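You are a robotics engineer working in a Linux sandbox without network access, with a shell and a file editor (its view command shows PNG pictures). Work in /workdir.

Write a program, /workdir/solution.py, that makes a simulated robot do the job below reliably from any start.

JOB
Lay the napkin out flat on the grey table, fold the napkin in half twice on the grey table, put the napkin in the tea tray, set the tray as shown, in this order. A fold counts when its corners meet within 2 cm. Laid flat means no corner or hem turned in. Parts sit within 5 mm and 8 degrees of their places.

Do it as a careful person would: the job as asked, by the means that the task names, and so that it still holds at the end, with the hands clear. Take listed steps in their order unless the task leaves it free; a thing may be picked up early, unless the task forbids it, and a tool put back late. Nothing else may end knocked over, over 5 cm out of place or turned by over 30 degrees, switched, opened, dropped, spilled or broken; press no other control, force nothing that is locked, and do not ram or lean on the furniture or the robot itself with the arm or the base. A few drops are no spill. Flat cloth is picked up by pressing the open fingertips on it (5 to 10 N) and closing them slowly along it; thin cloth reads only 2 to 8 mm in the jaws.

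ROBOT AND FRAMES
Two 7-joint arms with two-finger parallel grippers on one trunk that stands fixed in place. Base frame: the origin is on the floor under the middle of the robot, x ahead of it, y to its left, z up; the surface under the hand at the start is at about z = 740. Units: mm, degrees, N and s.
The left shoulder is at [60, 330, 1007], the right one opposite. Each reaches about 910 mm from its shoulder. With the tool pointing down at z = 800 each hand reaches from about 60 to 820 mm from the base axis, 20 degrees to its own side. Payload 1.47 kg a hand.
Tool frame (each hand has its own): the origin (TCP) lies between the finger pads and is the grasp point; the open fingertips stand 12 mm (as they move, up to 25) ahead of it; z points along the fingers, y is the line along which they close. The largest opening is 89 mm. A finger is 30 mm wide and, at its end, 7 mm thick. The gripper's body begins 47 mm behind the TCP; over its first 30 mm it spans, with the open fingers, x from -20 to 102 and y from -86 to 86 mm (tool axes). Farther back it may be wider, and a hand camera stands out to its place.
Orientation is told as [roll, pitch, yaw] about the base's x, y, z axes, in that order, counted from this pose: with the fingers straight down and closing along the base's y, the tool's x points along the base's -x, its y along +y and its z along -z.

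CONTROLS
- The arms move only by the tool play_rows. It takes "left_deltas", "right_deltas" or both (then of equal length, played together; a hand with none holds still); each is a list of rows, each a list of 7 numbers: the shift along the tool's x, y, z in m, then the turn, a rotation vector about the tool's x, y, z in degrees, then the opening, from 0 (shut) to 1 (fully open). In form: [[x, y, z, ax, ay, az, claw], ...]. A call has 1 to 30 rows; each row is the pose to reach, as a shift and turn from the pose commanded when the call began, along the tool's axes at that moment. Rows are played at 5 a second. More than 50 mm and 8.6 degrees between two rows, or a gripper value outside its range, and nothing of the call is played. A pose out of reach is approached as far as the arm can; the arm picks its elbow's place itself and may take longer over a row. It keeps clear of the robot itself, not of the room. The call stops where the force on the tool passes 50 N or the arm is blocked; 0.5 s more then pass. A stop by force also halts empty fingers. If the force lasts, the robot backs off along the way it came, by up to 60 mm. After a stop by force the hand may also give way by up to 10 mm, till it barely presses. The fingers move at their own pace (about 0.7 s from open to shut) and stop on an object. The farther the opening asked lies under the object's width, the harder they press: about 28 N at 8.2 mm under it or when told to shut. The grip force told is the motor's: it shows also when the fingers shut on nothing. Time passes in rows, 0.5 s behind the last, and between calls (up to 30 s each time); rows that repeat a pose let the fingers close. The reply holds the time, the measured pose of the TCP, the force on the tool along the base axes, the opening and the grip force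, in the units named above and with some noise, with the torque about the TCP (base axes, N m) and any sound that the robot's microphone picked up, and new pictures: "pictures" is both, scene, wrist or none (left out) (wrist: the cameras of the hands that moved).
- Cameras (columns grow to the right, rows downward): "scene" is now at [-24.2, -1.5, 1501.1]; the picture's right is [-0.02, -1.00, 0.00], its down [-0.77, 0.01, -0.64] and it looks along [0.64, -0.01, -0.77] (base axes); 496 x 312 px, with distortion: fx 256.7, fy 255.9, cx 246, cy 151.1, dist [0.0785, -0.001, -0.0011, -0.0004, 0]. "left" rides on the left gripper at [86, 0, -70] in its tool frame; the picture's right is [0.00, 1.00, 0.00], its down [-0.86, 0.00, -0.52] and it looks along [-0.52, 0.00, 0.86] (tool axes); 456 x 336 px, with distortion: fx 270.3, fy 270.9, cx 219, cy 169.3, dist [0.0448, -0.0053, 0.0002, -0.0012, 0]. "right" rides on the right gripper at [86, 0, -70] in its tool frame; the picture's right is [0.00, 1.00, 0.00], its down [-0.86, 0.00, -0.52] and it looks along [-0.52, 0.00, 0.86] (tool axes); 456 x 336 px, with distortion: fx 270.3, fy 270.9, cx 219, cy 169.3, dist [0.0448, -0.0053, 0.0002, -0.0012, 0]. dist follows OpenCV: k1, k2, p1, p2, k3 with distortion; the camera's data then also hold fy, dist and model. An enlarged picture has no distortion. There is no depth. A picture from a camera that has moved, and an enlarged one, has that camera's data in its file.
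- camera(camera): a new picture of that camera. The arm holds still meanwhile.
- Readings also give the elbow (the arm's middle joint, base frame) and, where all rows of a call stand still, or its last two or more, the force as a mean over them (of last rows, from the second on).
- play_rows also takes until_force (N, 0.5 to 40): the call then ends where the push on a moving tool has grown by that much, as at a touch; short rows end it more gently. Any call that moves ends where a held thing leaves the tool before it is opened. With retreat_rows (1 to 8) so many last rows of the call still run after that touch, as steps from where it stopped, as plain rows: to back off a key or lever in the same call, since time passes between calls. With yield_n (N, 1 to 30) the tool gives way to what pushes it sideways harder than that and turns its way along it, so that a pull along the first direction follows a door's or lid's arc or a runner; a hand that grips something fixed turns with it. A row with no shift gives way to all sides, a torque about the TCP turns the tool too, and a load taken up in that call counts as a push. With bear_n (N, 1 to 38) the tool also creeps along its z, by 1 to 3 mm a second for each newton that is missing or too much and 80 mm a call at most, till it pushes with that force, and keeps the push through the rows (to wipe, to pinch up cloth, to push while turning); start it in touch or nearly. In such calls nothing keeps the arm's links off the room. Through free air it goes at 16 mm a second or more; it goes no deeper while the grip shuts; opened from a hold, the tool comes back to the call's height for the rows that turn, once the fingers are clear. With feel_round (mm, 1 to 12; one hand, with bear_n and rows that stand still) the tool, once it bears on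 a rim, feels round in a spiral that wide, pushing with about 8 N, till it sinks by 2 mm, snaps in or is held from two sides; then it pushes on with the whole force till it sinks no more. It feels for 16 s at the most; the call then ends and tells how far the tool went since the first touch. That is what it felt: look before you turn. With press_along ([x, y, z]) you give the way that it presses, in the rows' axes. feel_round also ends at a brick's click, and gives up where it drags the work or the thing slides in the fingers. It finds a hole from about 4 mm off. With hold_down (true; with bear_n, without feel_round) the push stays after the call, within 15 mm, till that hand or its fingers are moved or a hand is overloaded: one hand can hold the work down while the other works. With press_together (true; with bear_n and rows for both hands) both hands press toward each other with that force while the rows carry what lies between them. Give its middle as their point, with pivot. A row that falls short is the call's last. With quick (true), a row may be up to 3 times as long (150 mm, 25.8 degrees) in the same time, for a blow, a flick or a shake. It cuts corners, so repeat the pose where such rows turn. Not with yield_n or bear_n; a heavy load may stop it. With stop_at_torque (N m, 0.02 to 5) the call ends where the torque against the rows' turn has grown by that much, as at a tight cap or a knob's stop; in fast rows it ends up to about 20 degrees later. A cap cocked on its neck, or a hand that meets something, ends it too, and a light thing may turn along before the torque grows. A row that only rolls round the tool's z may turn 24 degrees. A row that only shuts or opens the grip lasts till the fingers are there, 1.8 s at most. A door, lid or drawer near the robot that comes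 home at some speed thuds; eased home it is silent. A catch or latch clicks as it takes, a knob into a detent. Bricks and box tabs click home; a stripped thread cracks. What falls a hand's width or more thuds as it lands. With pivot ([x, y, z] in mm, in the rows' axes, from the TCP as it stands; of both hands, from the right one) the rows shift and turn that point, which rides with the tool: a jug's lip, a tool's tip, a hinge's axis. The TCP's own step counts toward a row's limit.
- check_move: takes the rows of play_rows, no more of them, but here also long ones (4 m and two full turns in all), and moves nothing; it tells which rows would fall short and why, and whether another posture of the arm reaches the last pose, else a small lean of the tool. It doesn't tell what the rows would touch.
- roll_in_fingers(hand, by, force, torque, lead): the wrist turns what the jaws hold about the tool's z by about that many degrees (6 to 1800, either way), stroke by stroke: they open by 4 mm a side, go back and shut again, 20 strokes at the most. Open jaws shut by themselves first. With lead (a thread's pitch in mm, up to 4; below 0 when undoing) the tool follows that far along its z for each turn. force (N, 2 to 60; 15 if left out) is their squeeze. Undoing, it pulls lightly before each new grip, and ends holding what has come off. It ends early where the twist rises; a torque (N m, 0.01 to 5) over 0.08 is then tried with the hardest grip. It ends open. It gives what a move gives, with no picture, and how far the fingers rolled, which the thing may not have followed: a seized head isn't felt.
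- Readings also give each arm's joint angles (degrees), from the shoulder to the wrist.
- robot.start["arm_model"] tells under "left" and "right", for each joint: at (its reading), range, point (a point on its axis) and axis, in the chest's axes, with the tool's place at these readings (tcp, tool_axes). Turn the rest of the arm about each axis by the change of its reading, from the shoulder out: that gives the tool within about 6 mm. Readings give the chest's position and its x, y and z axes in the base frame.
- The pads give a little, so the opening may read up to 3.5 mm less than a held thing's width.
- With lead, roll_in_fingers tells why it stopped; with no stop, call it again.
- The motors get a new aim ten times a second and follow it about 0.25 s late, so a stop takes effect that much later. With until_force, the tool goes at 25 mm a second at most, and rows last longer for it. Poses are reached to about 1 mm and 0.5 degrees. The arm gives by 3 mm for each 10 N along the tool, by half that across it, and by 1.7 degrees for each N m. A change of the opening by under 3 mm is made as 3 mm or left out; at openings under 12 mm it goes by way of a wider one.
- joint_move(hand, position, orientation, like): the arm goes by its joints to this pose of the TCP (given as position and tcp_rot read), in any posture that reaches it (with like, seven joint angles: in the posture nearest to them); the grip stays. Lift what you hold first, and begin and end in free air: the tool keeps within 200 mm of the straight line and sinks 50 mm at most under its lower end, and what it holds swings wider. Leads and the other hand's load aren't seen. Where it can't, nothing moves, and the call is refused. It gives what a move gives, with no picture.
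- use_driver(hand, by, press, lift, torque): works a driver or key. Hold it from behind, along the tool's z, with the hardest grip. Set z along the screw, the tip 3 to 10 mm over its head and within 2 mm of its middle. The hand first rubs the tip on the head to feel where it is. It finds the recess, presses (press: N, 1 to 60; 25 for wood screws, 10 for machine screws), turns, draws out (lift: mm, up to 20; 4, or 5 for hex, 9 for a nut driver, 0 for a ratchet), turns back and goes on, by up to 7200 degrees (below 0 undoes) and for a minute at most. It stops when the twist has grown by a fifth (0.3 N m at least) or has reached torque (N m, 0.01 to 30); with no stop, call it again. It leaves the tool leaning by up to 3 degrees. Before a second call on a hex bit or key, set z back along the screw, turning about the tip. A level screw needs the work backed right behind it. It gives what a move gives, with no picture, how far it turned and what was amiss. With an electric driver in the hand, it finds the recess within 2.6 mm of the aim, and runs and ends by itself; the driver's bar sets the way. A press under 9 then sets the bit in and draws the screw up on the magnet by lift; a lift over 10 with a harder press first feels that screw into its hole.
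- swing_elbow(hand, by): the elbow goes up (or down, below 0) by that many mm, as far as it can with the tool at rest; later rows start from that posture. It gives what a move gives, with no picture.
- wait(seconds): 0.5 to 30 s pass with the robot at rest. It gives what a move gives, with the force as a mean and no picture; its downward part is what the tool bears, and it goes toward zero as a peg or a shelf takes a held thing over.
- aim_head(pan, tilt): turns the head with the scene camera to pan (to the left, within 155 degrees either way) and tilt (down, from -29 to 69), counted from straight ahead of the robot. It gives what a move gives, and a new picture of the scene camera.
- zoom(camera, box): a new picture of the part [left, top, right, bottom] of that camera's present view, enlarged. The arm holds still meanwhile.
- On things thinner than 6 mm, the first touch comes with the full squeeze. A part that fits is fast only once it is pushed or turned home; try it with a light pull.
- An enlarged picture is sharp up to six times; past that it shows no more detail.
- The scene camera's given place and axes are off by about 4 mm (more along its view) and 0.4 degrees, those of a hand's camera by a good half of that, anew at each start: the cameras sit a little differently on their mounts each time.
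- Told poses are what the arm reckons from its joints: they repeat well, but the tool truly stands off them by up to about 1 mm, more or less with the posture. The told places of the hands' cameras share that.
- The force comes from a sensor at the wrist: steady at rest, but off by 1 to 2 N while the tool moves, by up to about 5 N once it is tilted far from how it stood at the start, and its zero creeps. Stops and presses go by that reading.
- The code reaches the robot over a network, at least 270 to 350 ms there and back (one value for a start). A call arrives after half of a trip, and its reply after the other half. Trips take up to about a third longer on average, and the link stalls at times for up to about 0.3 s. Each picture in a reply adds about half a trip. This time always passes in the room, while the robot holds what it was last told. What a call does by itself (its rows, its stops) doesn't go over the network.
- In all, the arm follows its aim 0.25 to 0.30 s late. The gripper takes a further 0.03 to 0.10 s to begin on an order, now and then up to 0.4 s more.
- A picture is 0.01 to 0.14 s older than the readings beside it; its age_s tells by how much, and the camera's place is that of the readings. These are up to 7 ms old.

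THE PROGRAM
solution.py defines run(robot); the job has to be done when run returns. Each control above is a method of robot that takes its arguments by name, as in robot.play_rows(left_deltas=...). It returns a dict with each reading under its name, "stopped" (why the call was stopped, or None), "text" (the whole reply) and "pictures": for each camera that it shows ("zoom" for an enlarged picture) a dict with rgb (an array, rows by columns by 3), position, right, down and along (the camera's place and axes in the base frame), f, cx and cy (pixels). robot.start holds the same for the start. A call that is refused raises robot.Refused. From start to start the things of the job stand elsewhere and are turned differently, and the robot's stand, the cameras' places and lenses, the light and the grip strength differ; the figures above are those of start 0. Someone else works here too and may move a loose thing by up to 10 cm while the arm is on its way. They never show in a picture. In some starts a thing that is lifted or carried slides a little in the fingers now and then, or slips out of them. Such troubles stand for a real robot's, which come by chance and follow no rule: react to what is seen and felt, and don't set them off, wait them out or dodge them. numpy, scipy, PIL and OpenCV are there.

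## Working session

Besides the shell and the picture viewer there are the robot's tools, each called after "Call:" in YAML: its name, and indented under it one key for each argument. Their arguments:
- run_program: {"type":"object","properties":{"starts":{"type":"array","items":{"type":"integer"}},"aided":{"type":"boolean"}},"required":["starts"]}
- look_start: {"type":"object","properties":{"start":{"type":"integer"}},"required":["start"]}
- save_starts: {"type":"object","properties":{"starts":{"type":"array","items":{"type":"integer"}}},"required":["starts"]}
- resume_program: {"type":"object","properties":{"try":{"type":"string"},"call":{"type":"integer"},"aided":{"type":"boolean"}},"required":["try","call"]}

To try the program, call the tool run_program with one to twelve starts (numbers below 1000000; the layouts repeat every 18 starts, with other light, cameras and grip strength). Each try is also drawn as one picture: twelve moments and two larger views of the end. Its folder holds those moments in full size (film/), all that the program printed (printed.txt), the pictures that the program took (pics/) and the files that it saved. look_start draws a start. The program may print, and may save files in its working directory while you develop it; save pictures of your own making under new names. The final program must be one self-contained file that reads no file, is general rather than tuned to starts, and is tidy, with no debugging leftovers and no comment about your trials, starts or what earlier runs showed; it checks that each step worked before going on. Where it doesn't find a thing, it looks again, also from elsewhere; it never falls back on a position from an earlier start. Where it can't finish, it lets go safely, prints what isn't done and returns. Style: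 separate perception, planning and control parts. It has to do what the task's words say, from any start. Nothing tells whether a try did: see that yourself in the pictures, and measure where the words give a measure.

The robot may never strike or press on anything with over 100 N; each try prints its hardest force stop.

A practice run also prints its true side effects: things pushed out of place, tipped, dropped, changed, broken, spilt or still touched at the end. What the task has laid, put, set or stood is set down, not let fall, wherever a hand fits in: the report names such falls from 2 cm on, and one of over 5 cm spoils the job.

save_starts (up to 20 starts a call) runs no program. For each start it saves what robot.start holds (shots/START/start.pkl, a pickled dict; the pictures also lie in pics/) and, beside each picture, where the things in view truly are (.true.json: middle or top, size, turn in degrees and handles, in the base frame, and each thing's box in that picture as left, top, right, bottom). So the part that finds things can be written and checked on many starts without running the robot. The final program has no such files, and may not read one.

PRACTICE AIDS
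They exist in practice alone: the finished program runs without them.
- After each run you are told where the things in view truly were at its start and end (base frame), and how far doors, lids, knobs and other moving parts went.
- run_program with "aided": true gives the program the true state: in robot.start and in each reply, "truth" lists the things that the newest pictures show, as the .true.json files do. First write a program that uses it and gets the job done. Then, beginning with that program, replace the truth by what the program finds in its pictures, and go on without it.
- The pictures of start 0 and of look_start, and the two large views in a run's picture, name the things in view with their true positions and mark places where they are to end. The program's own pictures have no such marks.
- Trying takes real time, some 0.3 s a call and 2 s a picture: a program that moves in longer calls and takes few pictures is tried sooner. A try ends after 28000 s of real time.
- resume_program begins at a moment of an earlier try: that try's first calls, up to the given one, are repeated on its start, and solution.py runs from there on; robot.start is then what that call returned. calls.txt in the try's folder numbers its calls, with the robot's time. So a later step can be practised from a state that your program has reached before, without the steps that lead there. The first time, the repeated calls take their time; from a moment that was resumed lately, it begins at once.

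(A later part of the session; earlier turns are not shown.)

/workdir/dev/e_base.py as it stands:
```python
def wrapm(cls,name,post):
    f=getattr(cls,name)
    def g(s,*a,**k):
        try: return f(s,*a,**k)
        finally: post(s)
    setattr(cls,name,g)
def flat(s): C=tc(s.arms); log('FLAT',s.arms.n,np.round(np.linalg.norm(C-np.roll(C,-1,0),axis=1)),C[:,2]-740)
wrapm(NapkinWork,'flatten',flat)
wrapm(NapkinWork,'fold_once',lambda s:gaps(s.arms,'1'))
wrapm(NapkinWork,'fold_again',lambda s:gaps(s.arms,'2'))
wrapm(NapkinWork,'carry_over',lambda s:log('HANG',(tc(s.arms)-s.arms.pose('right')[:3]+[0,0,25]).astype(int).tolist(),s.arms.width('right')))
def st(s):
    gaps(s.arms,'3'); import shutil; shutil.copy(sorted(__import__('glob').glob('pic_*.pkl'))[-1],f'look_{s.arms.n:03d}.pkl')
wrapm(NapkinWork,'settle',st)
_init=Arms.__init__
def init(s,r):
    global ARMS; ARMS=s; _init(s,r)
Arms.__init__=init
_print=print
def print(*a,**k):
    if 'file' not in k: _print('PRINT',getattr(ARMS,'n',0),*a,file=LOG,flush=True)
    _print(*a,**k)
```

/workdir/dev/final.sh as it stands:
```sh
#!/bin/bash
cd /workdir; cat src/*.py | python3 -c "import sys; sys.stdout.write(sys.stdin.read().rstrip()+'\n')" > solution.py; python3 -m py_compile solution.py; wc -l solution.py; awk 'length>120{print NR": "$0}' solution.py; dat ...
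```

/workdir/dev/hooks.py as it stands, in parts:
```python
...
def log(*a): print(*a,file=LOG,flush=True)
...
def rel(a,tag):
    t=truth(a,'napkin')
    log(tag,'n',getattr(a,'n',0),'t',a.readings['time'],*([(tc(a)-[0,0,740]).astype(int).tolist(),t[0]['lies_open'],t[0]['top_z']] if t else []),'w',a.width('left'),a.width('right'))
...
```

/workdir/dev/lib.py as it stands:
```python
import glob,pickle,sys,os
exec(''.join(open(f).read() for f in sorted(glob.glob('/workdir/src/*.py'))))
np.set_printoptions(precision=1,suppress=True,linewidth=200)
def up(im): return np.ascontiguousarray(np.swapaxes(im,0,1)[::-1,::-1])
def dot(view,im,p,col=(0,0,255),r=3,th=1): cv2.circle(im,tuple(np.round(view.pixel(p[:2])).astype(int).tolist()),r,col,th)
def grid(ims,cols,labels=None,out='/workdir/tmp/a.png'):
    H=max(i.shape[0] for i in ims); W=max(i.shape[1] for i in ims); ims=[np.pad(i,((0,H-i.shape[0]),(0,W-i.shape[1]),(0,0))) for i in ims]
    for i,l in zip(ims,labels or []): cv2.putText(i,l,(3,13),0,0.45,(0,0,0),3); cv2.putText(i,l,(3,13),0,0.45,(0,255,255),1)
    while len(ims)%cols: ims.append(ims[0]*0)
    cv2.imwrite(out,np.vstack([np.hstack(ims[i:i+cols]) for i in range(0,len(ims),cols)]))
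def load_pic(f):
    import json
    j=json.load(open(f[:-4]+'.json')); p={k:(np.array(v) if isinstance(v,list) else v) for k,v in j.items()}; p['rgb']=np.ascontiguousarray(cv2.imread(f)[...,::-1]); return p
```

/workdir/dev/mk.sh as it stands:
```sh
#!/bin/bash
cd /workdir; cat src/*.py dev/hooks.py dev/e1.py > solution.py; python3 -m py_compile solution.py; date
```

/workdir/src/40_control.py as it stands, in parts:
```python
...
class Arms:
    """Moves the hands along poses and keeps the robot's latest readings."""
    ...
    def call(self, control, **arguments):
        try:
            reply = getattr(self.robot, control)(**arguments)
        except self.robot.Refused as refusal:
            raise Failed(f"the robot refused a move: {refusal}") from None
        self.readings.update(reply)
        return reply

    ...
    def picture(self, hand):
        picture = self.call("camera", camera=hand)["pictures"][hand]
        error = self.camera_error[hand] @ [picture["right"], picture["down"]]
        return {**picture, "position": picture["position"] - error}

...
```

View /workdir/tmp/b.png

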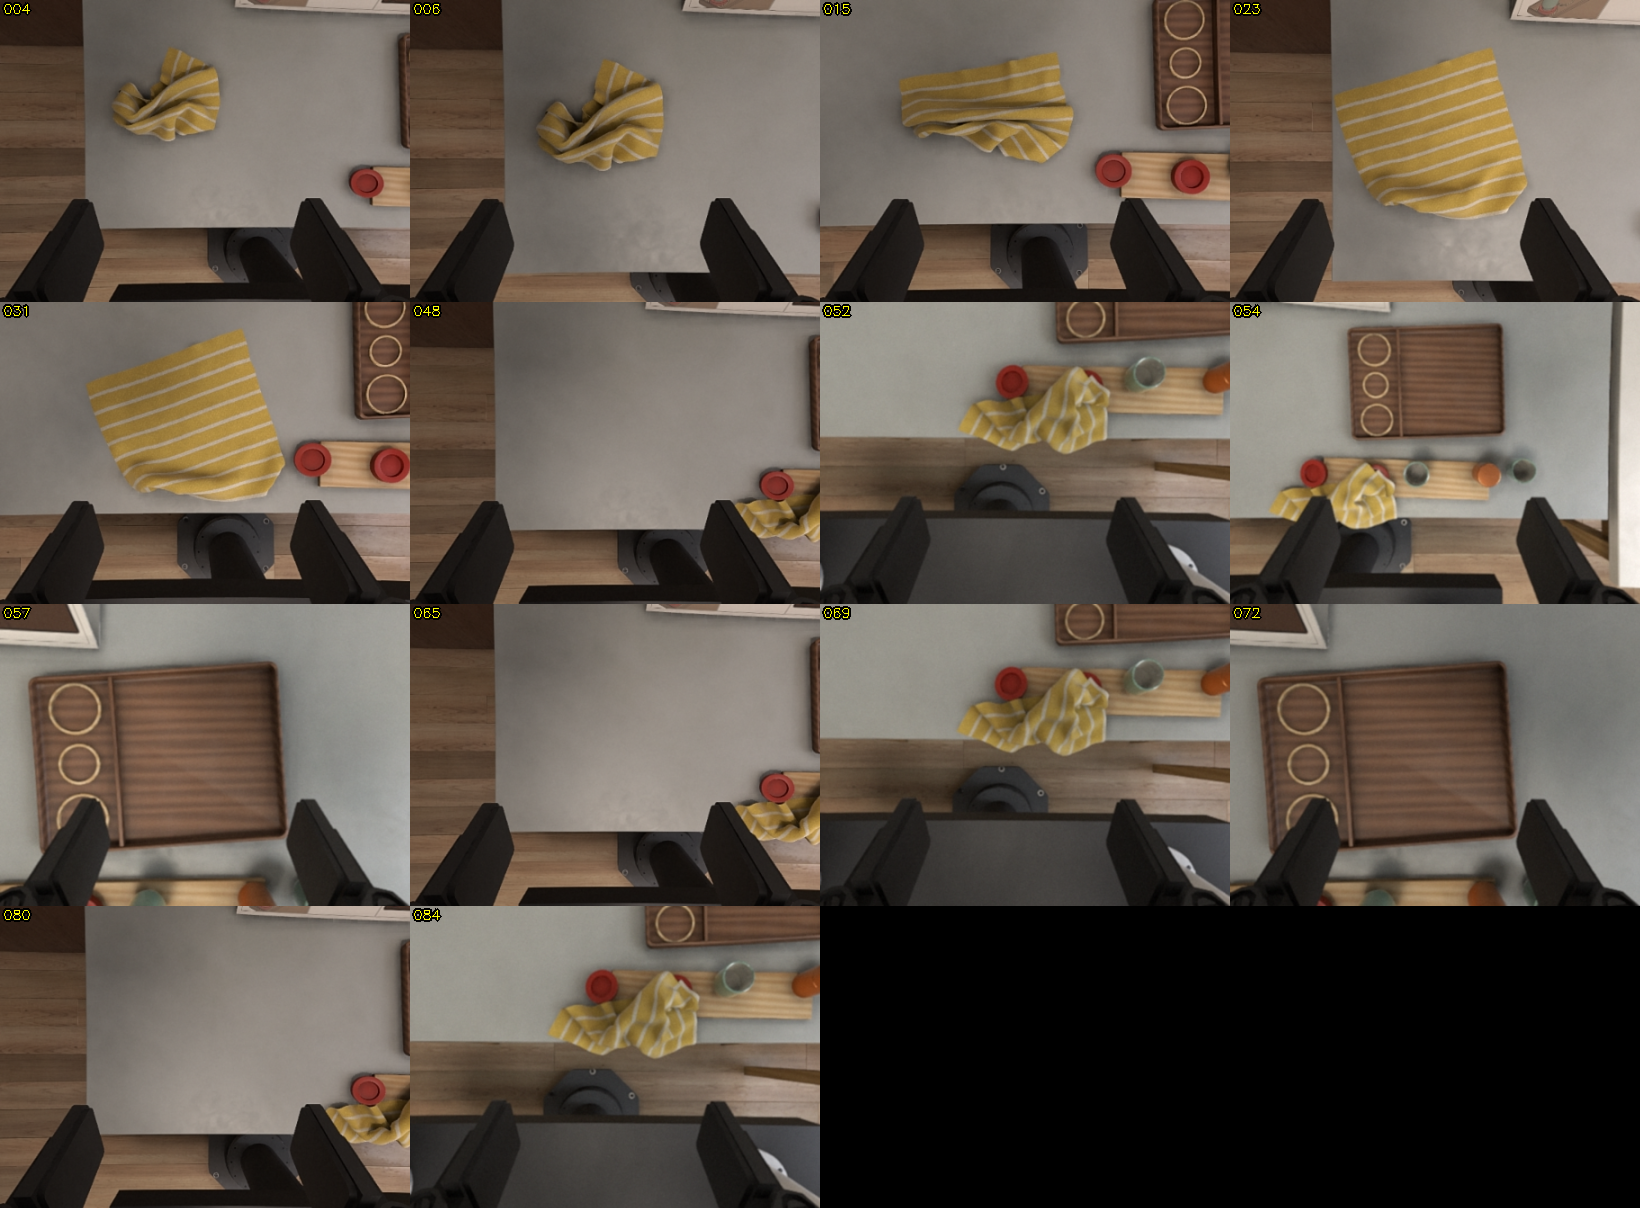

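View /workdir/tmp/a.png

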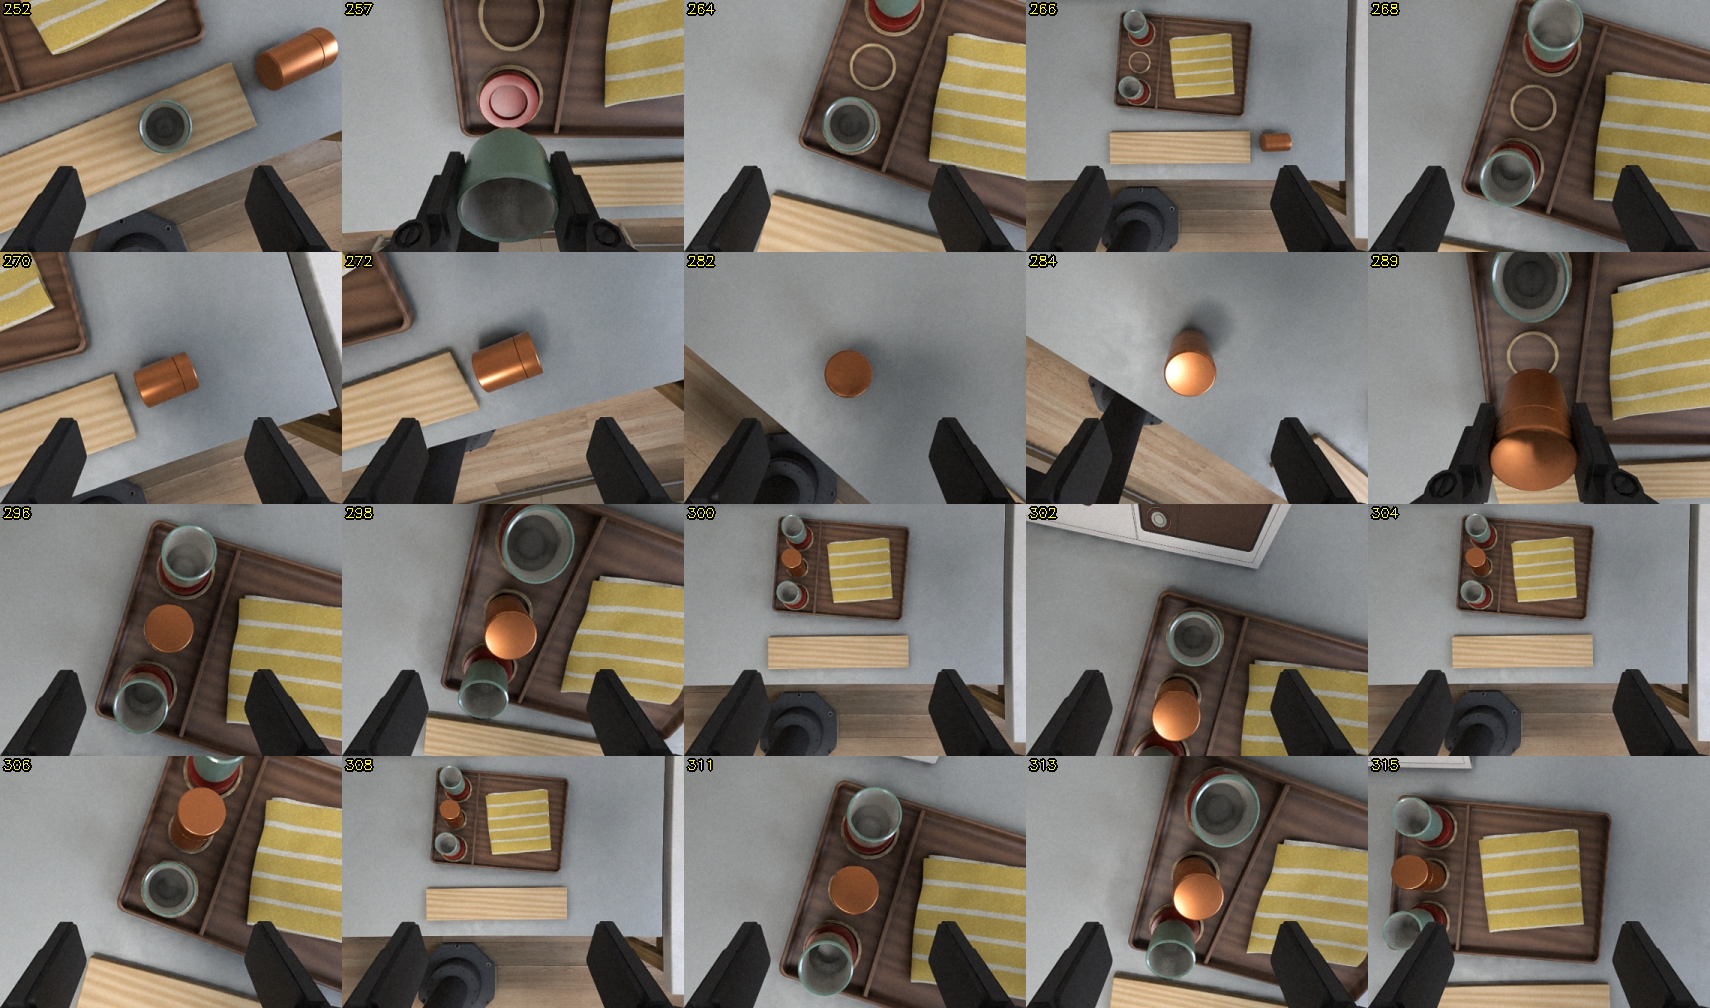

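```bash
cd /workdir && cat > dev/e_peek.py <<'EOF'
@guarded
def run(robot):
    a=Arms(robot); log(robot.start['text'][:1500])
    a.picture('left'); a.picture('right'); a.call('camera',camera='scene'); rel(a,'now')
EOF
cat dev/e_base.py dev/e_peek.py > dev/e1.py; bash dev/mk.sh
```

```text
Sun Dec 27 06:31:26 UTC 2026
```

Call:
resume_program:
  try: "100_start429"
  call: 26
  aided: true

```text
start 429: the program ran to its end; ended at 66 s after 3 calls; force stops 0; side effects: tt cloth is still touched; picture: runs/101_start429/film.png
truly, at the start (base frame, mm): napkin middle [566.0, 354.0, 758.0], its own corners [[534.0, 374.0, 741.0], [585.0, 439.0, 748.0], [691.0, 336.0, 741.0], [519.0, 277.0, 741.0]], 33% lying open; grey table top [650.0, -85.0, 740.0], turned 90.0 degrees; tea tray top [598.0, -349.0, 745.0], turned -88.0 degrees; tea tray middle [596.0, -299.0, 749.0], turned -88.0 degrees; red saucer middle [406.0, -66.0, 752.0], turned 90.0 degrees; green tea beaker middle [408.0, -279.0, 774.0], turned -156.0 degrees; red saucer middle [396.0, -193.0, 756.0], turned -91.0 degrees; green tea beaker middle [416.0, -488.0, 765.0], turned 171.0 degrees; copper tea caddy middle [408.0, -416.0, 779.0], turned 85.0 degrees; cup board middle [395.0, -257.0, 744.0], turned -91.0 degrees
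truly, at the end (base frame, mm): napkin middle [461.0, 177.0, 804.0], its own corners [[367.0, 194.0, 741.0], [585.0, 365.0, 826.0], [575.0, 103.0, 741.0], [345.0, 7.0, 815.0]], 57% lying open; tea tray top [598.0, -349.0, 745.0], turned -88.0 degrees; tea tray middle [596.0, -299.0, 749.0], turned -88.0 degrees; red saucer middle [406.0, -66.0, 752.0], turned 90.0 degrees; green tea beaker middle [408.0, -279.0, 774.0], turned -156.0 degrees; red saucer middle [396.0, -193.0, 756.0], turned -91.0 degrees; green tea beaker middle [416.0, -488.0, 765.0], turned 171.0 degrees; copper tea caddy middle [408.0, -416.0, 779.0], turned 85.0 degrees; cup board middle [395.0, -257.0, 744.0], turned -91.0 degrees
```

Call:
resume_program:
  try: "100_start429"
  call: 27
  aided: true

```text
start 429: the program ran to its end; ended at 68 s after 3 calls; force stops 1, the hardest at 54 N; side effects: none; picture: runs/102_start429/film.png
truly, at the start (base frame, mm): napkin middle [566.0, 354.0, 758.0], its own corners [[534.0, 374.0, 741.0], [585.0, 439.0, 748.0], [691.0, 336.0, 741.0], [519.0, 277.0, 741.0]], 33% lying open; grey table top [650.0, -85.0, 740.0], turned 90.0 degrees; tea tray top [598.0, -349.0, 745.0], turned -88.0 degrees; tea tray middle [596.0, -299.0, 749.0], turned -88.0 degrees; red saucer middle [406.0, -66.0, 752.0], turned 90.0 degrees; green tea beaker middle [408.0, -279.0, 774.0], turned -156.0 degrees; red saucer middle [396.0, -193.0, 756.0], turned -91.0 degrees; green tea beaker middle [416.0, -488.0, 765.0], turned 171.0 degrees; copper tea caddy middle [408.0, -416.0, 779.0], turned 85.0 degrees; cup board middle [395.0, -257.0, 744.0], turned -91.0 degrees
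truly, at the end (base frame, mm): napkin middle [340.0, -132.0, 749.0], its own corners [[318.0, -209.0, 626.0], [324.0, 33.0, 741.0], [368.0, -141.0, 750.0], [376.0, -232.0, 754.0]], 29% lying open; grey table top [650.0, -85.0, 740.0], turned 90.0 degrees; tea tray top [598.0, -349.0, 745.0], turned -88.0 degrees; tea tray middle [596.0, -299.0, 749.0], turned -88.0 degrees; red saucer middle [406.0, -66.0, 752.0], turned 90.0 degrees; green tea beaker middle [408.0, -279.0, 774.0], turned -156.0 degrees; red saucer middle [396.0, -193.0, 756.0], turned -91.0 degrees; green tea beaker middle [416.0, -488.0, 765.0], turned 171.0 degrees; copper tea caddy middle [408.0, -416.0, 779.0], turned 85.0 degrees; cup board middle [395.0, -257.0, 744.0], turned -91.0 degrees; tea tray leaflet middle [853.0, -17.0, 873.0], turned -94.0 degrees
```

```bash
cd /workdir && cut -c1-300 runs/101_start429/log.txt | grep -v chest; echo; cut -c1-300 runs/102_start429/log.txt | grep -v chest; python3 - <<'EOF'
exec(open('/workdir/dev/lib.py').read())
ims=[]
for d in ('101_start429','102_start429'):
    fs=sorted(glob.glob(f'/workdir/runs/{d}/pics/*.png'))[-3:]
    ims+=[cv2.resize(cv2.imread(f),None,fx=1.1,fy=1.1) for f in fs]
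grid(ims,3)
EOF
```

```text
time: 64.5
left_position: [553.1, 337.7, 854.6]
left_tcp_rot: [0.2, -0.2, -90.2]
left_ft_force: [-1.6, -2.1, 0.0]
left_torque: [0.0, 0.0, -0.05]
left_gripper_width: 60.1
left_grip_force: 0.0
left_joint angles: [18.6, 13.3, -20.2, 121.0, 6.6, 46.4, 84.1]
left_elbow: [175.1, 310.1, 1280.9]
right_position: [376.3, 35.3, 854.4]
right_tcp_rot: [0.2, 0.3, -90.2]
right_ft_force: [1.4, 1.8, 0.0]
right_torque: [0.05, -0.03, -0.05]
right_gripper_width: 60.1
right_grip_force: 0.0
right_joint angles: [21.8, 12.3, 28.2, 123.4, -8.0, 45.7, -34.8]
right_elbow: [150.9, -267.1, 1283.0]
left joints allow a turn about the tool's z of: [270.0, -120.0]
right joints allow a turn about the tool's z of: [210.0, -170.0]
head pan, tilt: [-7.5, 56.3]
now n 3 t 64.5 [[367, 194, 1], [585, 365, 86], [575, 104, 1], [345, 7, 75]] 0.57 840.0 w 60.1 60.1

time: 66.6
left_position: [546.8, 310.6, 853.1]
left_tcp_rot: [-0.1, 0.1, -92.0]
left_ft_force: [0.1, 1.0, 0.8]
left_torque: [-0.08, -0.01, 0.0]
left_gripper_width: 61.7
left_grip_force: 0.1
left_joint angles: [20.8, 12.5, -19.1, 122.2, 5.4, 46.1, 86.5]
left_elbow: [171.1, 306.1, 1281.9]
right_position: [394.6, -138.2, 936.0]
right_tcp_rot: [0.7, 3.4, -130.1]
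right_ft_force: [1.0, 0.0, 0.3]
right_torque: [-0.02, 0.13, 0.03]
right_gripper_width: 74.4
right_grip_force: 0.0
right_joint angles: [10.8, -17.4, 17.8, 140.1, 7.4, 53.3, -26.2]
right_elbow: [17.9, -322.1, 1302.0]
right joints allow a turn about the tool's z of: [240.0, -160.0]
head pan, tilt: [-7.5, 56.3]
stops so far: 1, the hardest at 54 N
stopped in row 7 (left hand): the force on the tool passed its limit at 54 N (the readings are from after the stop); the commanded pose is now the measured one
now n 3 t 66.6 [[323, -208, -114], [324, 33, 1], [368, -141, 10], [377, -232, 14]] 0.29 811.0 w 61.7 74.4
```

View /workdir/tmp/a.png

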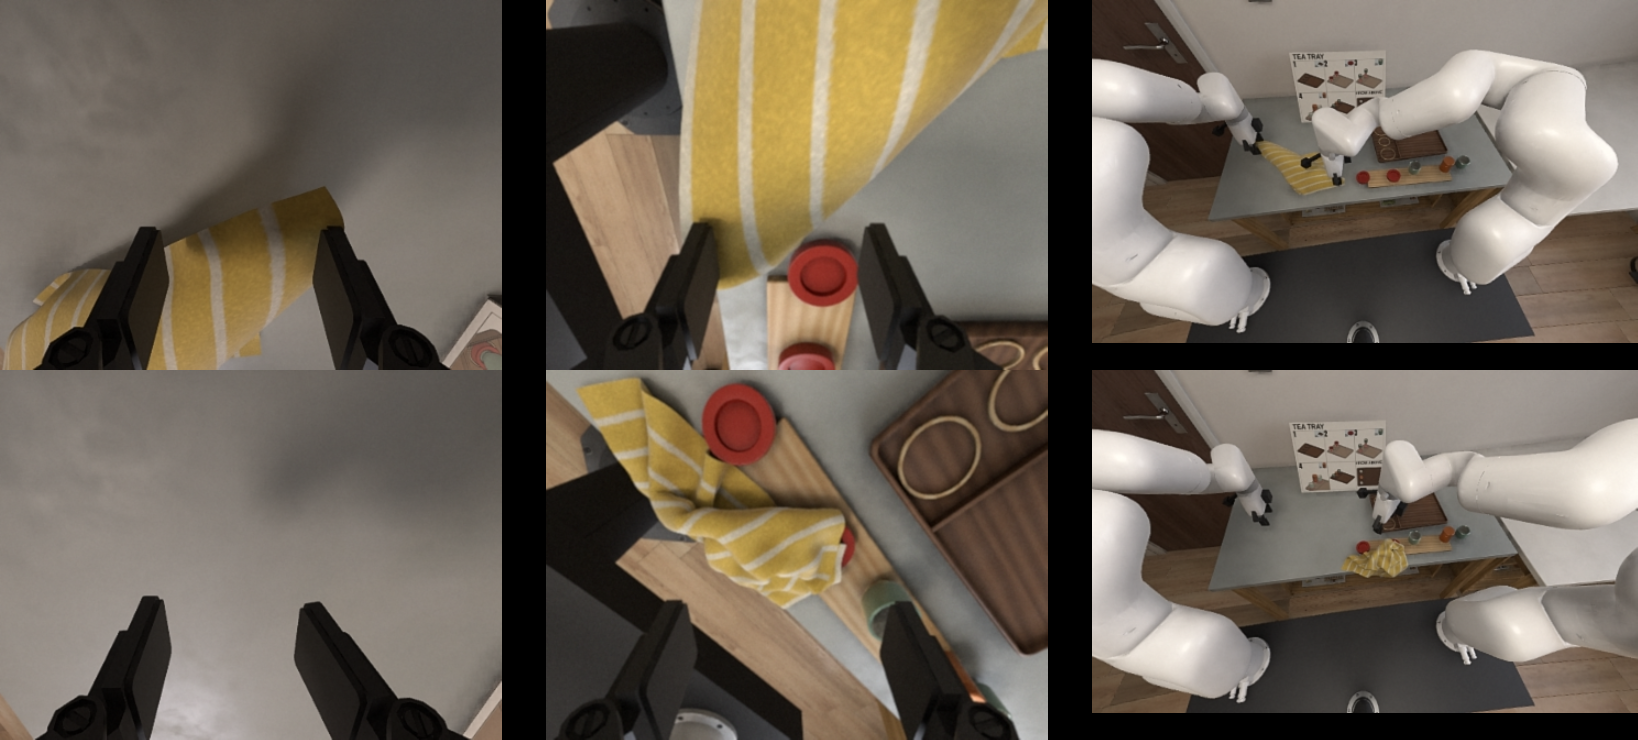

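```bash
cd /workdir && bash dev/final.sh && cmp solution.py tmp/solution_099.py && wc -l solution.py src/*.py && cat src/50_napkin_steps.py
```

```text
1765 solution.py
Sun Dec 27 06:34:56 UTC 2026
  1765 solution.py
    42 src/00_head.py
   128 src/10_geometry.py
   130 src/20_pictures.py
   188 src/22_napkin.py
   221 src/24_tea_set.py
   133 src/30_planning.py
   127 src/32_tea_plan.py
   146 src/40_control.py
   362 src/50_napkin_steps.py
   252 src/52_tray_steps.py
    36 src/60_job.py
  3530 total
# ----------------------------------------------------------------------------
# Steps: the napkin
# ----------------------------------------------------------------------------

VIEW_HEIGHT = 440.0
PINCH_OPENING = 40.0
EVEN = -6.0                            # the overlength that two equal halves show once they are lifted
OVERHANG = 24.0                        # of a hem that is to be taken by its faces
SCOOP_GAP = 7.0                        # between the table's edge and the fingertips that take it
SCOOP_POSTURE = [-90, 45, 60, 115, -10, 55, -20]  # leaves the shoulder room to turn while the hand comes inward
SHUTTING = (35, 22, 0, 0, 0, 0)        # openings; the last stroke is long, as a short one may stall on springy cloth
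STRIP_THICKNESS = 3.3                  # the most that two layers read in the jaws if no hem is tucked under
PACK_THICKNESS = 2.15                  # the least that all four layers read in the jaws
CORNER_BITE = 30.0                     # how far they reach over the pack's closed corner


class NapkinWork:
    """Spreads, folds and stows the napkin."""

    def __init__(self, arms):
        self.arms = arms
        self.room = None                # the free part of the table
        self.cloth = self.sheet = None  # the napkin as last seen
        self.folds = 0

    def view_from(self, place, height, heading=0.0):
        """The napkin as a hand's camera sees it from over the place, or None."""
        hand = hand_for(place)
        self.arms.park("right" if hand == "left" else "left")
        self.arms.swing(hand, camera_at(over_table(place, height), heading))
        picture = self.arms.picture(hand)
        return find_cloth(TopView(picture, picture["position"], 420, fingers=True))

    def find(self):
        """Looks over the table, from one place after another, for the napkin and the room round it."""
        self.arms.swing("right", PARKED["right"])
        for place in ((470, 280), (600, 340), (400, 200), (560, 100), (560, -250), (560, -500)):
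            cloth = self.view_from(place, 520)
            self.room = self.room or (cloth and find_room(cloth))
            if cloth and self.room:
                return self.look(cloth.centre)
        raise Failed("the napkin is not to be seen on the table")

    def look(self, centre, heading=0.0):
        """Looks down on the napkin, which is expected to have its middle at that place."""
        for _ in range(3):
            self.cloth = self.view_from(centre - 55 * unit(heading), VIEW_HEIGHT, heading)
            if self.cloth is None or self.cloth.whole or distance(self.cloth.centre, centre) < 15:
                break
            centre = self.cloth.centre
        if self.cloth is None:
            raise Failed("the napkin is not where it was expected")
        self.sheet = Sheet(self.cloth)

    def calibrate(self):
        """Sees the napkin with the hand turned two ways: the difference tells how the camera sits."""
        pictures, places = [], []
        for heading in (-75, 0):
            self.look(self.sheet.centre, heading)
            pictures.append(self.cloth.view.picture)
            places.append(self.cloth.centre)
        self.arms.calibrate("left", pictures, places)
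        self.look(self.sheet.centre)

    def slide(self, starts, goals, opening, level=0.0):
        """Presses the fingertips on the cloth, which lies at that level or lower, and draws it along."""
        def tips(hand, grip, height):
            lean = lean_to_reach(hand, over_table(grip.place, 0))
            return tips_at(over_table(grip.place, level + height), grip.heading, lean, opening)

        waiting = 4 + int(level / 2)
        self.arms.move({h: [tips(h, starts[h], 110), tips(h, starts[h], 8)] for h in starts})
        self.arms.move({h: [tips(h, starts[h], 3)] * waiting + [tips(h, goals[h], 3)] * 2 for h in starts},
                       step=18, turn=5, bear_n=4)
        self.arms.rise(starts, 90, max(opening, 60))

    def drag(self, start, goal, opening=80.0):
        self.slide({"left": start}, {"left": goal}, opening)
        turn = Rotation.from_euler("z", goal.heading - start.heading, degrees=True).as_matrix()[:2, :2]
        self.look(goal.place + turn @ (self.cloth.centre - start.place))

    def drag_hem(self):
        self.drag(hem_middle(self.cloth), Grip(np.array([self.room.near + 200, self.room.right + 25]), 90))

    def drag_corner(self, direction):
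        """Draws a corner as far as there is room: what is turned under behind it rolls out."""
        self.drag(Grip(corner_towards(self.cloth, self.room, direction), 90),
                  Grip(room_corner(self.room, direction), 90), 20)

    def stretch(self, direction):
        """Holds a corner down with the right hand and draws the opposite one away, to pull pleats out."""
        held, drawn = (corner_towards(self.cloth, self.room, d) for d in (direction, direction + 180))
        if distance(held, drawn) < 190:
            return
        slack = np.clip(NAPKIN * np.sqrt(2) - 76 - distance(held, drawn), 0, 120)
        goal = within(self.room._replace(far=np.inf), drawn + (slack + 12) * unit(azimuth(drawn - held)), 15)
        self.slide({"left": Grip(drawn, 90), "right": Grip(held, 90)},
                   {"left": Grip(goal, 90), "right": Grip(held, 90)}, 20)
        self.look(self.cloth.centre)

    def comb(self, side):
        """Slides one side over the table's edge, where what is turned under falls open, and draws the sheet back."""
        flap = max(self.sheet.bluntness[side - 1], self.sheet.bluntness[side])
        for inset in (30, np.clip(52 + 2 * flap, 76, 120)):
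            self.drag(*tow(self.sheet, side, overhanging(self.sheet, self.room, side, inset - 18), inset))
        home = folding_place(self.room)
        self.drag(*tow(self.sheet, (side + 2) % 4, home))
        for _ in range(2):
            if is_nearly_open(self.sheet) and not ready_to_fold(self.sheet, self.room):
                self.drag(*tow(self.sheet, np.argmax(self.sheet.normals @ (home - self.sheet.centre)), home))

    def brush_corners(self):
        """Skims the shut fingertips outward over each corner, to lay down a tip that stands up."""
        for corners in ({"left": 0, "right": 3}, {"left": 1, "right": 2}):
            self.arms.move({hand: brushing(hand, self.sheet, k) for hand, k in corners.items()}, step=25)
        self.look(self.sheet.centre)

    def flatten(self):
        """Opens the heap by one of its hems, then drags, stretches and combs it until it lies as a whole square."""
        moves = [partial(self.drag_corner, 45), partial(self.drag_corner, -135), partial(self.stretch, -135),
                 partial(self.drag_corner, 135), partial(self.drag_corner, -45), partial(self.stretch, -45)]
        for count, move in enumerate([self.drag_hem] + moves * 3):
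            for side in (NEAR, LEFT):
                if is_nearly_open(self.sheet):
                    self.comb(side)
                    if self.sheet.worst_gap < 18 and ready_to_fold(self.sheet, self.room):
                        self.brush_corners()
                        if is_open(self.sheet, max(11, count + 6)):
                            return
            move()
        raise Failed("the napkin does not come flat")

    def work_fingers(self, grips, start, end):
        """Presses the fingertips on the cloth, takes them slowly from one opening to the other and lifts a little."""
        def tips(hand, height, opening):
            return opened(tips_at(over_table(grips[hand].place, height), grips[hand].heading, opening=start), opening)

        self.arms.move({h: [tips(h, 12, start)] for h in grips})
        openings = [start] * 7 + list(np.linspace(start, end, 9)) + [end] * 3
        with suppress(Slipped):
            self.arms.move({h: [tips(h, 5, opening) for opening in openings] for h in grips}, bear_n=10)
        self.arms.rise(grips, 30, end)

    def unevenness(self, grips):
        """Lifts the pinches until the corners draw in. Tells how far the halves differ, at the worse side."""
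        if not all(map(self.arms.holds, HANDS)):
            return np.inf
        self.arms.rise(HANDS, 62, 0)
        return max(abs(overlength(self.arms.picture(hand), grip.place, self.sheet, -unit(grip.heading)) - EVEN)
                   for hand, grip in grips.items())

    def pinch_middle(self):
        """Pinches both ends of the middle line; after a slip or a pleat, smooths the cloth and starts again."""
        for allowed in (14, 17, 22):
            grips = middle_line(self.cloth, self.sheet)
            self.arms.move({h: [tips_at(over_table(grip.place, 130), grip.heading, opening=PINCH_OPENING)]
                            for h, grip in grips.items()})
            self.work_fingers(grips, PINCH_OPENING, 0)
            if self.unevenness(grips) < allowed:
                return grips
            self.work_fingers(grips, 0, PINCH_OPENING + 25)
            self.arms.rise(HANDS, 80, FULL_OPEN)
            self.look(self.sheet.centre)
            for direction in (-135, -45):
                self.stretch(direction)
            self.flatten()
        raise Failed("the napkin could not be pinched at its middle")

    def fold_once(self):
        """Lifts the flat napkin by its middle line and draws it, doubled, back onto the table over the near edge."""
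        grips = self.pinch_middle()
        half = distance(grips["left"].place, grips["right"].place) / 2
        edge = np.array([self.room.near, folding_place(self.room)[1]])

        def pose(hand, centre, height, back, opening=0.0, turn=0.0):
            point = over_table(centre + SIDE[hand] * half * unit(turn + 90), height)
            return opened(leaning_back(hand, point, turn + 90 * SIDE[hand], back), opening)

        lift = range(102, 151, 3)  # slowly: here the hems sweep inward and leave the table, and a flung corner hooks in
        path = ((-55, 150, 10), (-55, 80, 28), (10, 60, 28), (90, 35, 24), (160, 12, 18), (185, 10, 18))
        release = ((185, 10, 18, 12), (189, 10, 18, 24), (199, 11, 18, 28), (219, 20, 18, 28), (225, 45, 18, 28),
                   (175, 120, 10, 40))
        self.arms.move({h: [pose(h, self.sheet.centre - [height / 4, 0], height, 0, turn=grips["left"].heading - 90)
                            for height in lift] for h in HANDS}, step=20)
        self.arms.move({h: [pose(h, edge + [run, 0], *rest) for run, *rest in path] for h in HANDS}, step=20, turn=4)
        self.arms.move({h: [pose(h, edge + [run, 0], *rest) for run, *rest in release] for h in HANDS}, step=20)
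        self.look(edge + [140, 0])
        if not is_folded(self.sheet, 1):
            raise Failed("the first fold is not true")
        self.folds = 1

    def measure_left_edge(self):
        """Looks straight down on the table's left edge: seen aslant, its place is too unsure to reach round it."""
        place = np.array([self.room.near + 150, self.room.left])
        self.arms.swing("left", camera_at(over_table(place, VIEW_HEIGHT), 0))
        view = TopView(self.arms.picture("left"), place, 140)
        edge = find_edge(view, place - [0, 20], yellowness(view.tones) > 0.22, "left")
        if edge and abs(edge(place[0] - 40) - self.room.left) < 15:
            self.room = self.room._replace(left=edge(place[0] - 40))

    def scoop(self, place, thickest=FULL_OPEN):
        """Brings a finger up under the cloth that overhangs the left edge and shuts on it. Tells whether it holds."""
        def pose(out, height, opening):
            return lower_finger_at(over_table(place + [0, out], height), 0, (0, out / 5 - 65), opening)

        above = pinch_at(over_table(place + [0, 30], 130), 0, (0, -50), 64)
        self.arms.swing("left", shifted(above, [0, 0, 60]), SCOOP_POSTURE)
        self.arms.go("left", above, pose(48, -40, 76), pose(0, -40, 76))
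        if self.arms.creep("left", pose(0, 0, 76)):  # the finger has met the table
            self.room = self.room._replace(left=self.room.left + 5)
            self.arms.go("left", pose(0, -40, 76), pose(48, -40, 76), above)
            return False
        self.arms.go("left", *[pose(0, 0, opening) for opening in (64, 48, *SHUTTING)], step=12)
        if self.arms.holds("left") and self.arms.width("left") < thickest:
            return True
        self.arms.go("left", pose(0, 0, 30), pose(40, 0, 30), above)
        return False

    def take_strip_end(self):
        """Slides the strip's left end over the table's edge and takes it. Tells its centre line and where on it."""
        length, overhang = self.sheet.size[1], OVERHANG
        for count in range(6):
            left_end = self.room.left + overhang
            right_end, along = centre_line(self.cloth, self.sheet)
            self.drag(Grip(right_end + (length - 50) * along, azimuth(along)),
                      Grip(np.array([self.room.near + 100, left_end - 50]), 90))
            right_end, along = centre_line(self.cloth, self.sheet)
            length = max(length, self.sheet.size[1])
            run = (self.room.left + SCOOP_GAP - right_end[1]) / along[1]
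            short, sag = left_end - right_end[1] - length, length - self.sheet.size[1]
            if sag < 13 + count:
                if short > max(5, sag) + count or abs(along[0]) > 0.05 + 0.02 * count:
                    continue
                if self.scoop(right_end + run * along - [10, 0], STRIP_THICKNESS if count < 3 else FULL_OPEN):
                    return right_end - [10, 0], along, run, length - run
            # The end hangs down or is tucked under. Cloth can't be pushed: the strip is drawn back by its other end.
            self.drag(*(Grip(right_end + inset * along, azimuth(along)) for inset in (50, 15)))
            overhang -= np.clip(sag / 4, 0, 4)
        raise Failed("the end of the folded napkin could not be taken")

    def fold_again(self):
        """Takes the strip's left end by its faces and lays it on the other end."""
        self.measure_left_edge()
        right_end, along, start, end = self.take_strip_end()
        end += 4

        def pose(run, height, lean, opening=0.0):
            return pinch_at(over_table(right_end + run * along, height), azimuth(along) - 90, lean * along, opening)

        path = ((.02, 20, -55), (.15, 50, -30), (.35, 75, 0), (.6, 75, 20), (.85, 45, 40), (1, 20, 50))
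        self.arms.go("left", *[pose(start + share * (end - start), *rest) for share, *rest in path], step=20)
        self.arms.go("left", pose(end, 20, 50, 20), pose(end, 20, 50, 20), pose(end - 30, 40, 50, 20),
                     pose(end - 40, 120, 30, 40), step=15)
        self.look(right_end + [0, NAPKIN / 4])
        if not is_folded(self.sheet, 2):
            raise Failed("the second fold is not true")
        self.folds = 2

    def lift_pack(self):
        """Turns the pack's closed corner over the table's edge, takes it there and lifts it."""
        start, to_corner = Grip(self.sheet.centre, self.sheet.angle), self.sheet.size / 2 @ [unit(45), unit(135)]
        for _ in range(3):
            corner = np.array([self.room.near + 105, self.room.left + SCOOP_GAP + CORNER_BITE])
            goal = Grip(corner - to_corner, 45)
            self.drag(start, goal)
            tip = max(self.sheet.corners, key=lambda point: point[1])
            place = np.array([tip[0], self.room.left + SCOOP_GAP])
            if abs(tip[1] - corner[1]) < 10 and self.scoop(place):
                self.arms.go("left", pinch_at(over_table(place, 25), 0, (0, -60)),
                             pinch_at(over_table(place - [20, 40], 110), 0, (0, -30)),
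                             pinch_at(over_table([min(place[0] - 30, 470), place[1] - 90], 220), 0), step=30)
                return
            start = Grip(goal.place + tip - corner, self.sheet.angle % 90)
        raise Failed("the corner of the folded napkin could not be taken")

    def hand_over(self):
        """Passes the hanging pack to the right hand, which takes it by the middle of its spine."""
        place = np.array([np.clip(self.room.near + 150, 410, 520), self.room.right + 150])
        left, right = handing_over(place, 0)
        self.arms.go("left", left, step=30)
        self.arms.swing("right", opened(shifted(right, [0, -120, 70]), 76))
        inward = axes_of(right)[:, 2]
        for deeper in (0, 10):
            grip = shifted(right, deeper * inward)
            self.arms.go("right", opened(shifted(right, -60 * inward), 76),
                         *[opened(grip, opening) for opening in (76, 55, *SHUTTING)], step=20)
            if self.arms.width("right") > PACK_THICKNESS:
                break
        if not self.arms.holds("right"):
            raise Failed("the right hand has missed the napkin")
        left, right = handing_over(place, -45)
        self.arms.move({"left": [left], "right": [shifted(right, [0, 0, -deeper])]}, turn=5)
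        back = -axes_of(left)[:, 2]
        self.arms.go("left", *[opened(shifted(left, away * back), 30) for away in (0, 0, 50, 150)], step=25)

    def carry_over(self, tray):
        self.arms.go("right", shifted(self.arms.pose("right"), [0, -30, 20]), way_into(tray)[0], step=30, turn=6)

    def lay_in(self, tray):
        """Lays the hanging pack in the tray and slips the lower finger out from under it."""
        way = way_into(tray)
        back = unit(way[0][3] + 90)
        self.arms.go("right", *way[:2], step=30, turn=6)
        self.arms.go("right", *way[2:], step=15)
        self.arms.go("right", *[opened(shifted(way[-1], [*away * back, up]), 22)
                                for away, up in ((0, 0), (0, 0), (36, 26), (28, 100))], step=15)

    def settle(self, tray):
        """Looks at the pack in the tray, and slides it to the middle of its compartment if it lies on a rim."""
        for _ in range(3):
            self.arms.go("right", view_from_above(tray.bed, 330))
            view = TopView(self.arms.picture("right"), tray.bed, 260, height=TABLE + TRAY_FLOOR + 4, fingers=True)
            cloth = find_cloth(view)
            if cloth is None or not tray.beds(cloth.centre):
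                break
            if not is_folded(Sheet(cloth), 2):
                raise Failed("the napkin has come undone in the tray")
            if tray.beds(cloth.outline):
                return
            self.slide({"right": Grip(cloth.centre, 0)}, {"right": Grip(tray.bed, 0)}, 40, TRAY_RIM)
        raise Failed("the napkin does not lie in the tray")

    def recover(self):
        """Lays what a hand still holds of the napkin on the free table, and looks for the napkin anew."""
        for hand in sorted(HANDS[::-1], key=self.arms.holds):
            if [h for h in HANDS if self.arms.holds(h)] == [hand]:
                with suppress(Failed):
                    self.arms.go(hand, *trailing(hand, self.arms.pose(hand), self.room), step=25)
            pose = opened(self.arms.pose(hand), max(self.arms.width(hand), 30))
            with suppress(Failed):
                self.arms.go(hand, pose, pose, shifted(pose, -80 * axes_of(pose)[:, 2]), step=25)
            self.arms.swing(hand, PARKED[hand])
        self.find()

    def fold(self):
        """Lays the napkin flat and folds it twice, going on from the folds that it is seen to have kept."""
        if not self.folds or not is_folded(self.sheet, self.folds):
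            self.folds = 0
            self.flatten()
            self.calibrate()
            self.fold_once()
        if self.folds == 1:
            self.fold_again()

    def stow(self, tea):
        self.arms.park("left")
        tray = tea.find_tray()
        self.look(self.sheet.centre)
        self.lift_pack()
        self.hand_over()
        self.carry_over(tray)
        self.lay_in(tea.confirm_tray())

    def fold_and_stow(self, tea):
        """Does the napkin's part of the job. Once the napkin has left the free table it is not dragged back."""
        if self.cloth.centre[1] > self.room.right:
            self.fold()
            self.stow(tea)
        self.arms.park("left")
        self.settle(tea.tray or tea.find_tray())
```

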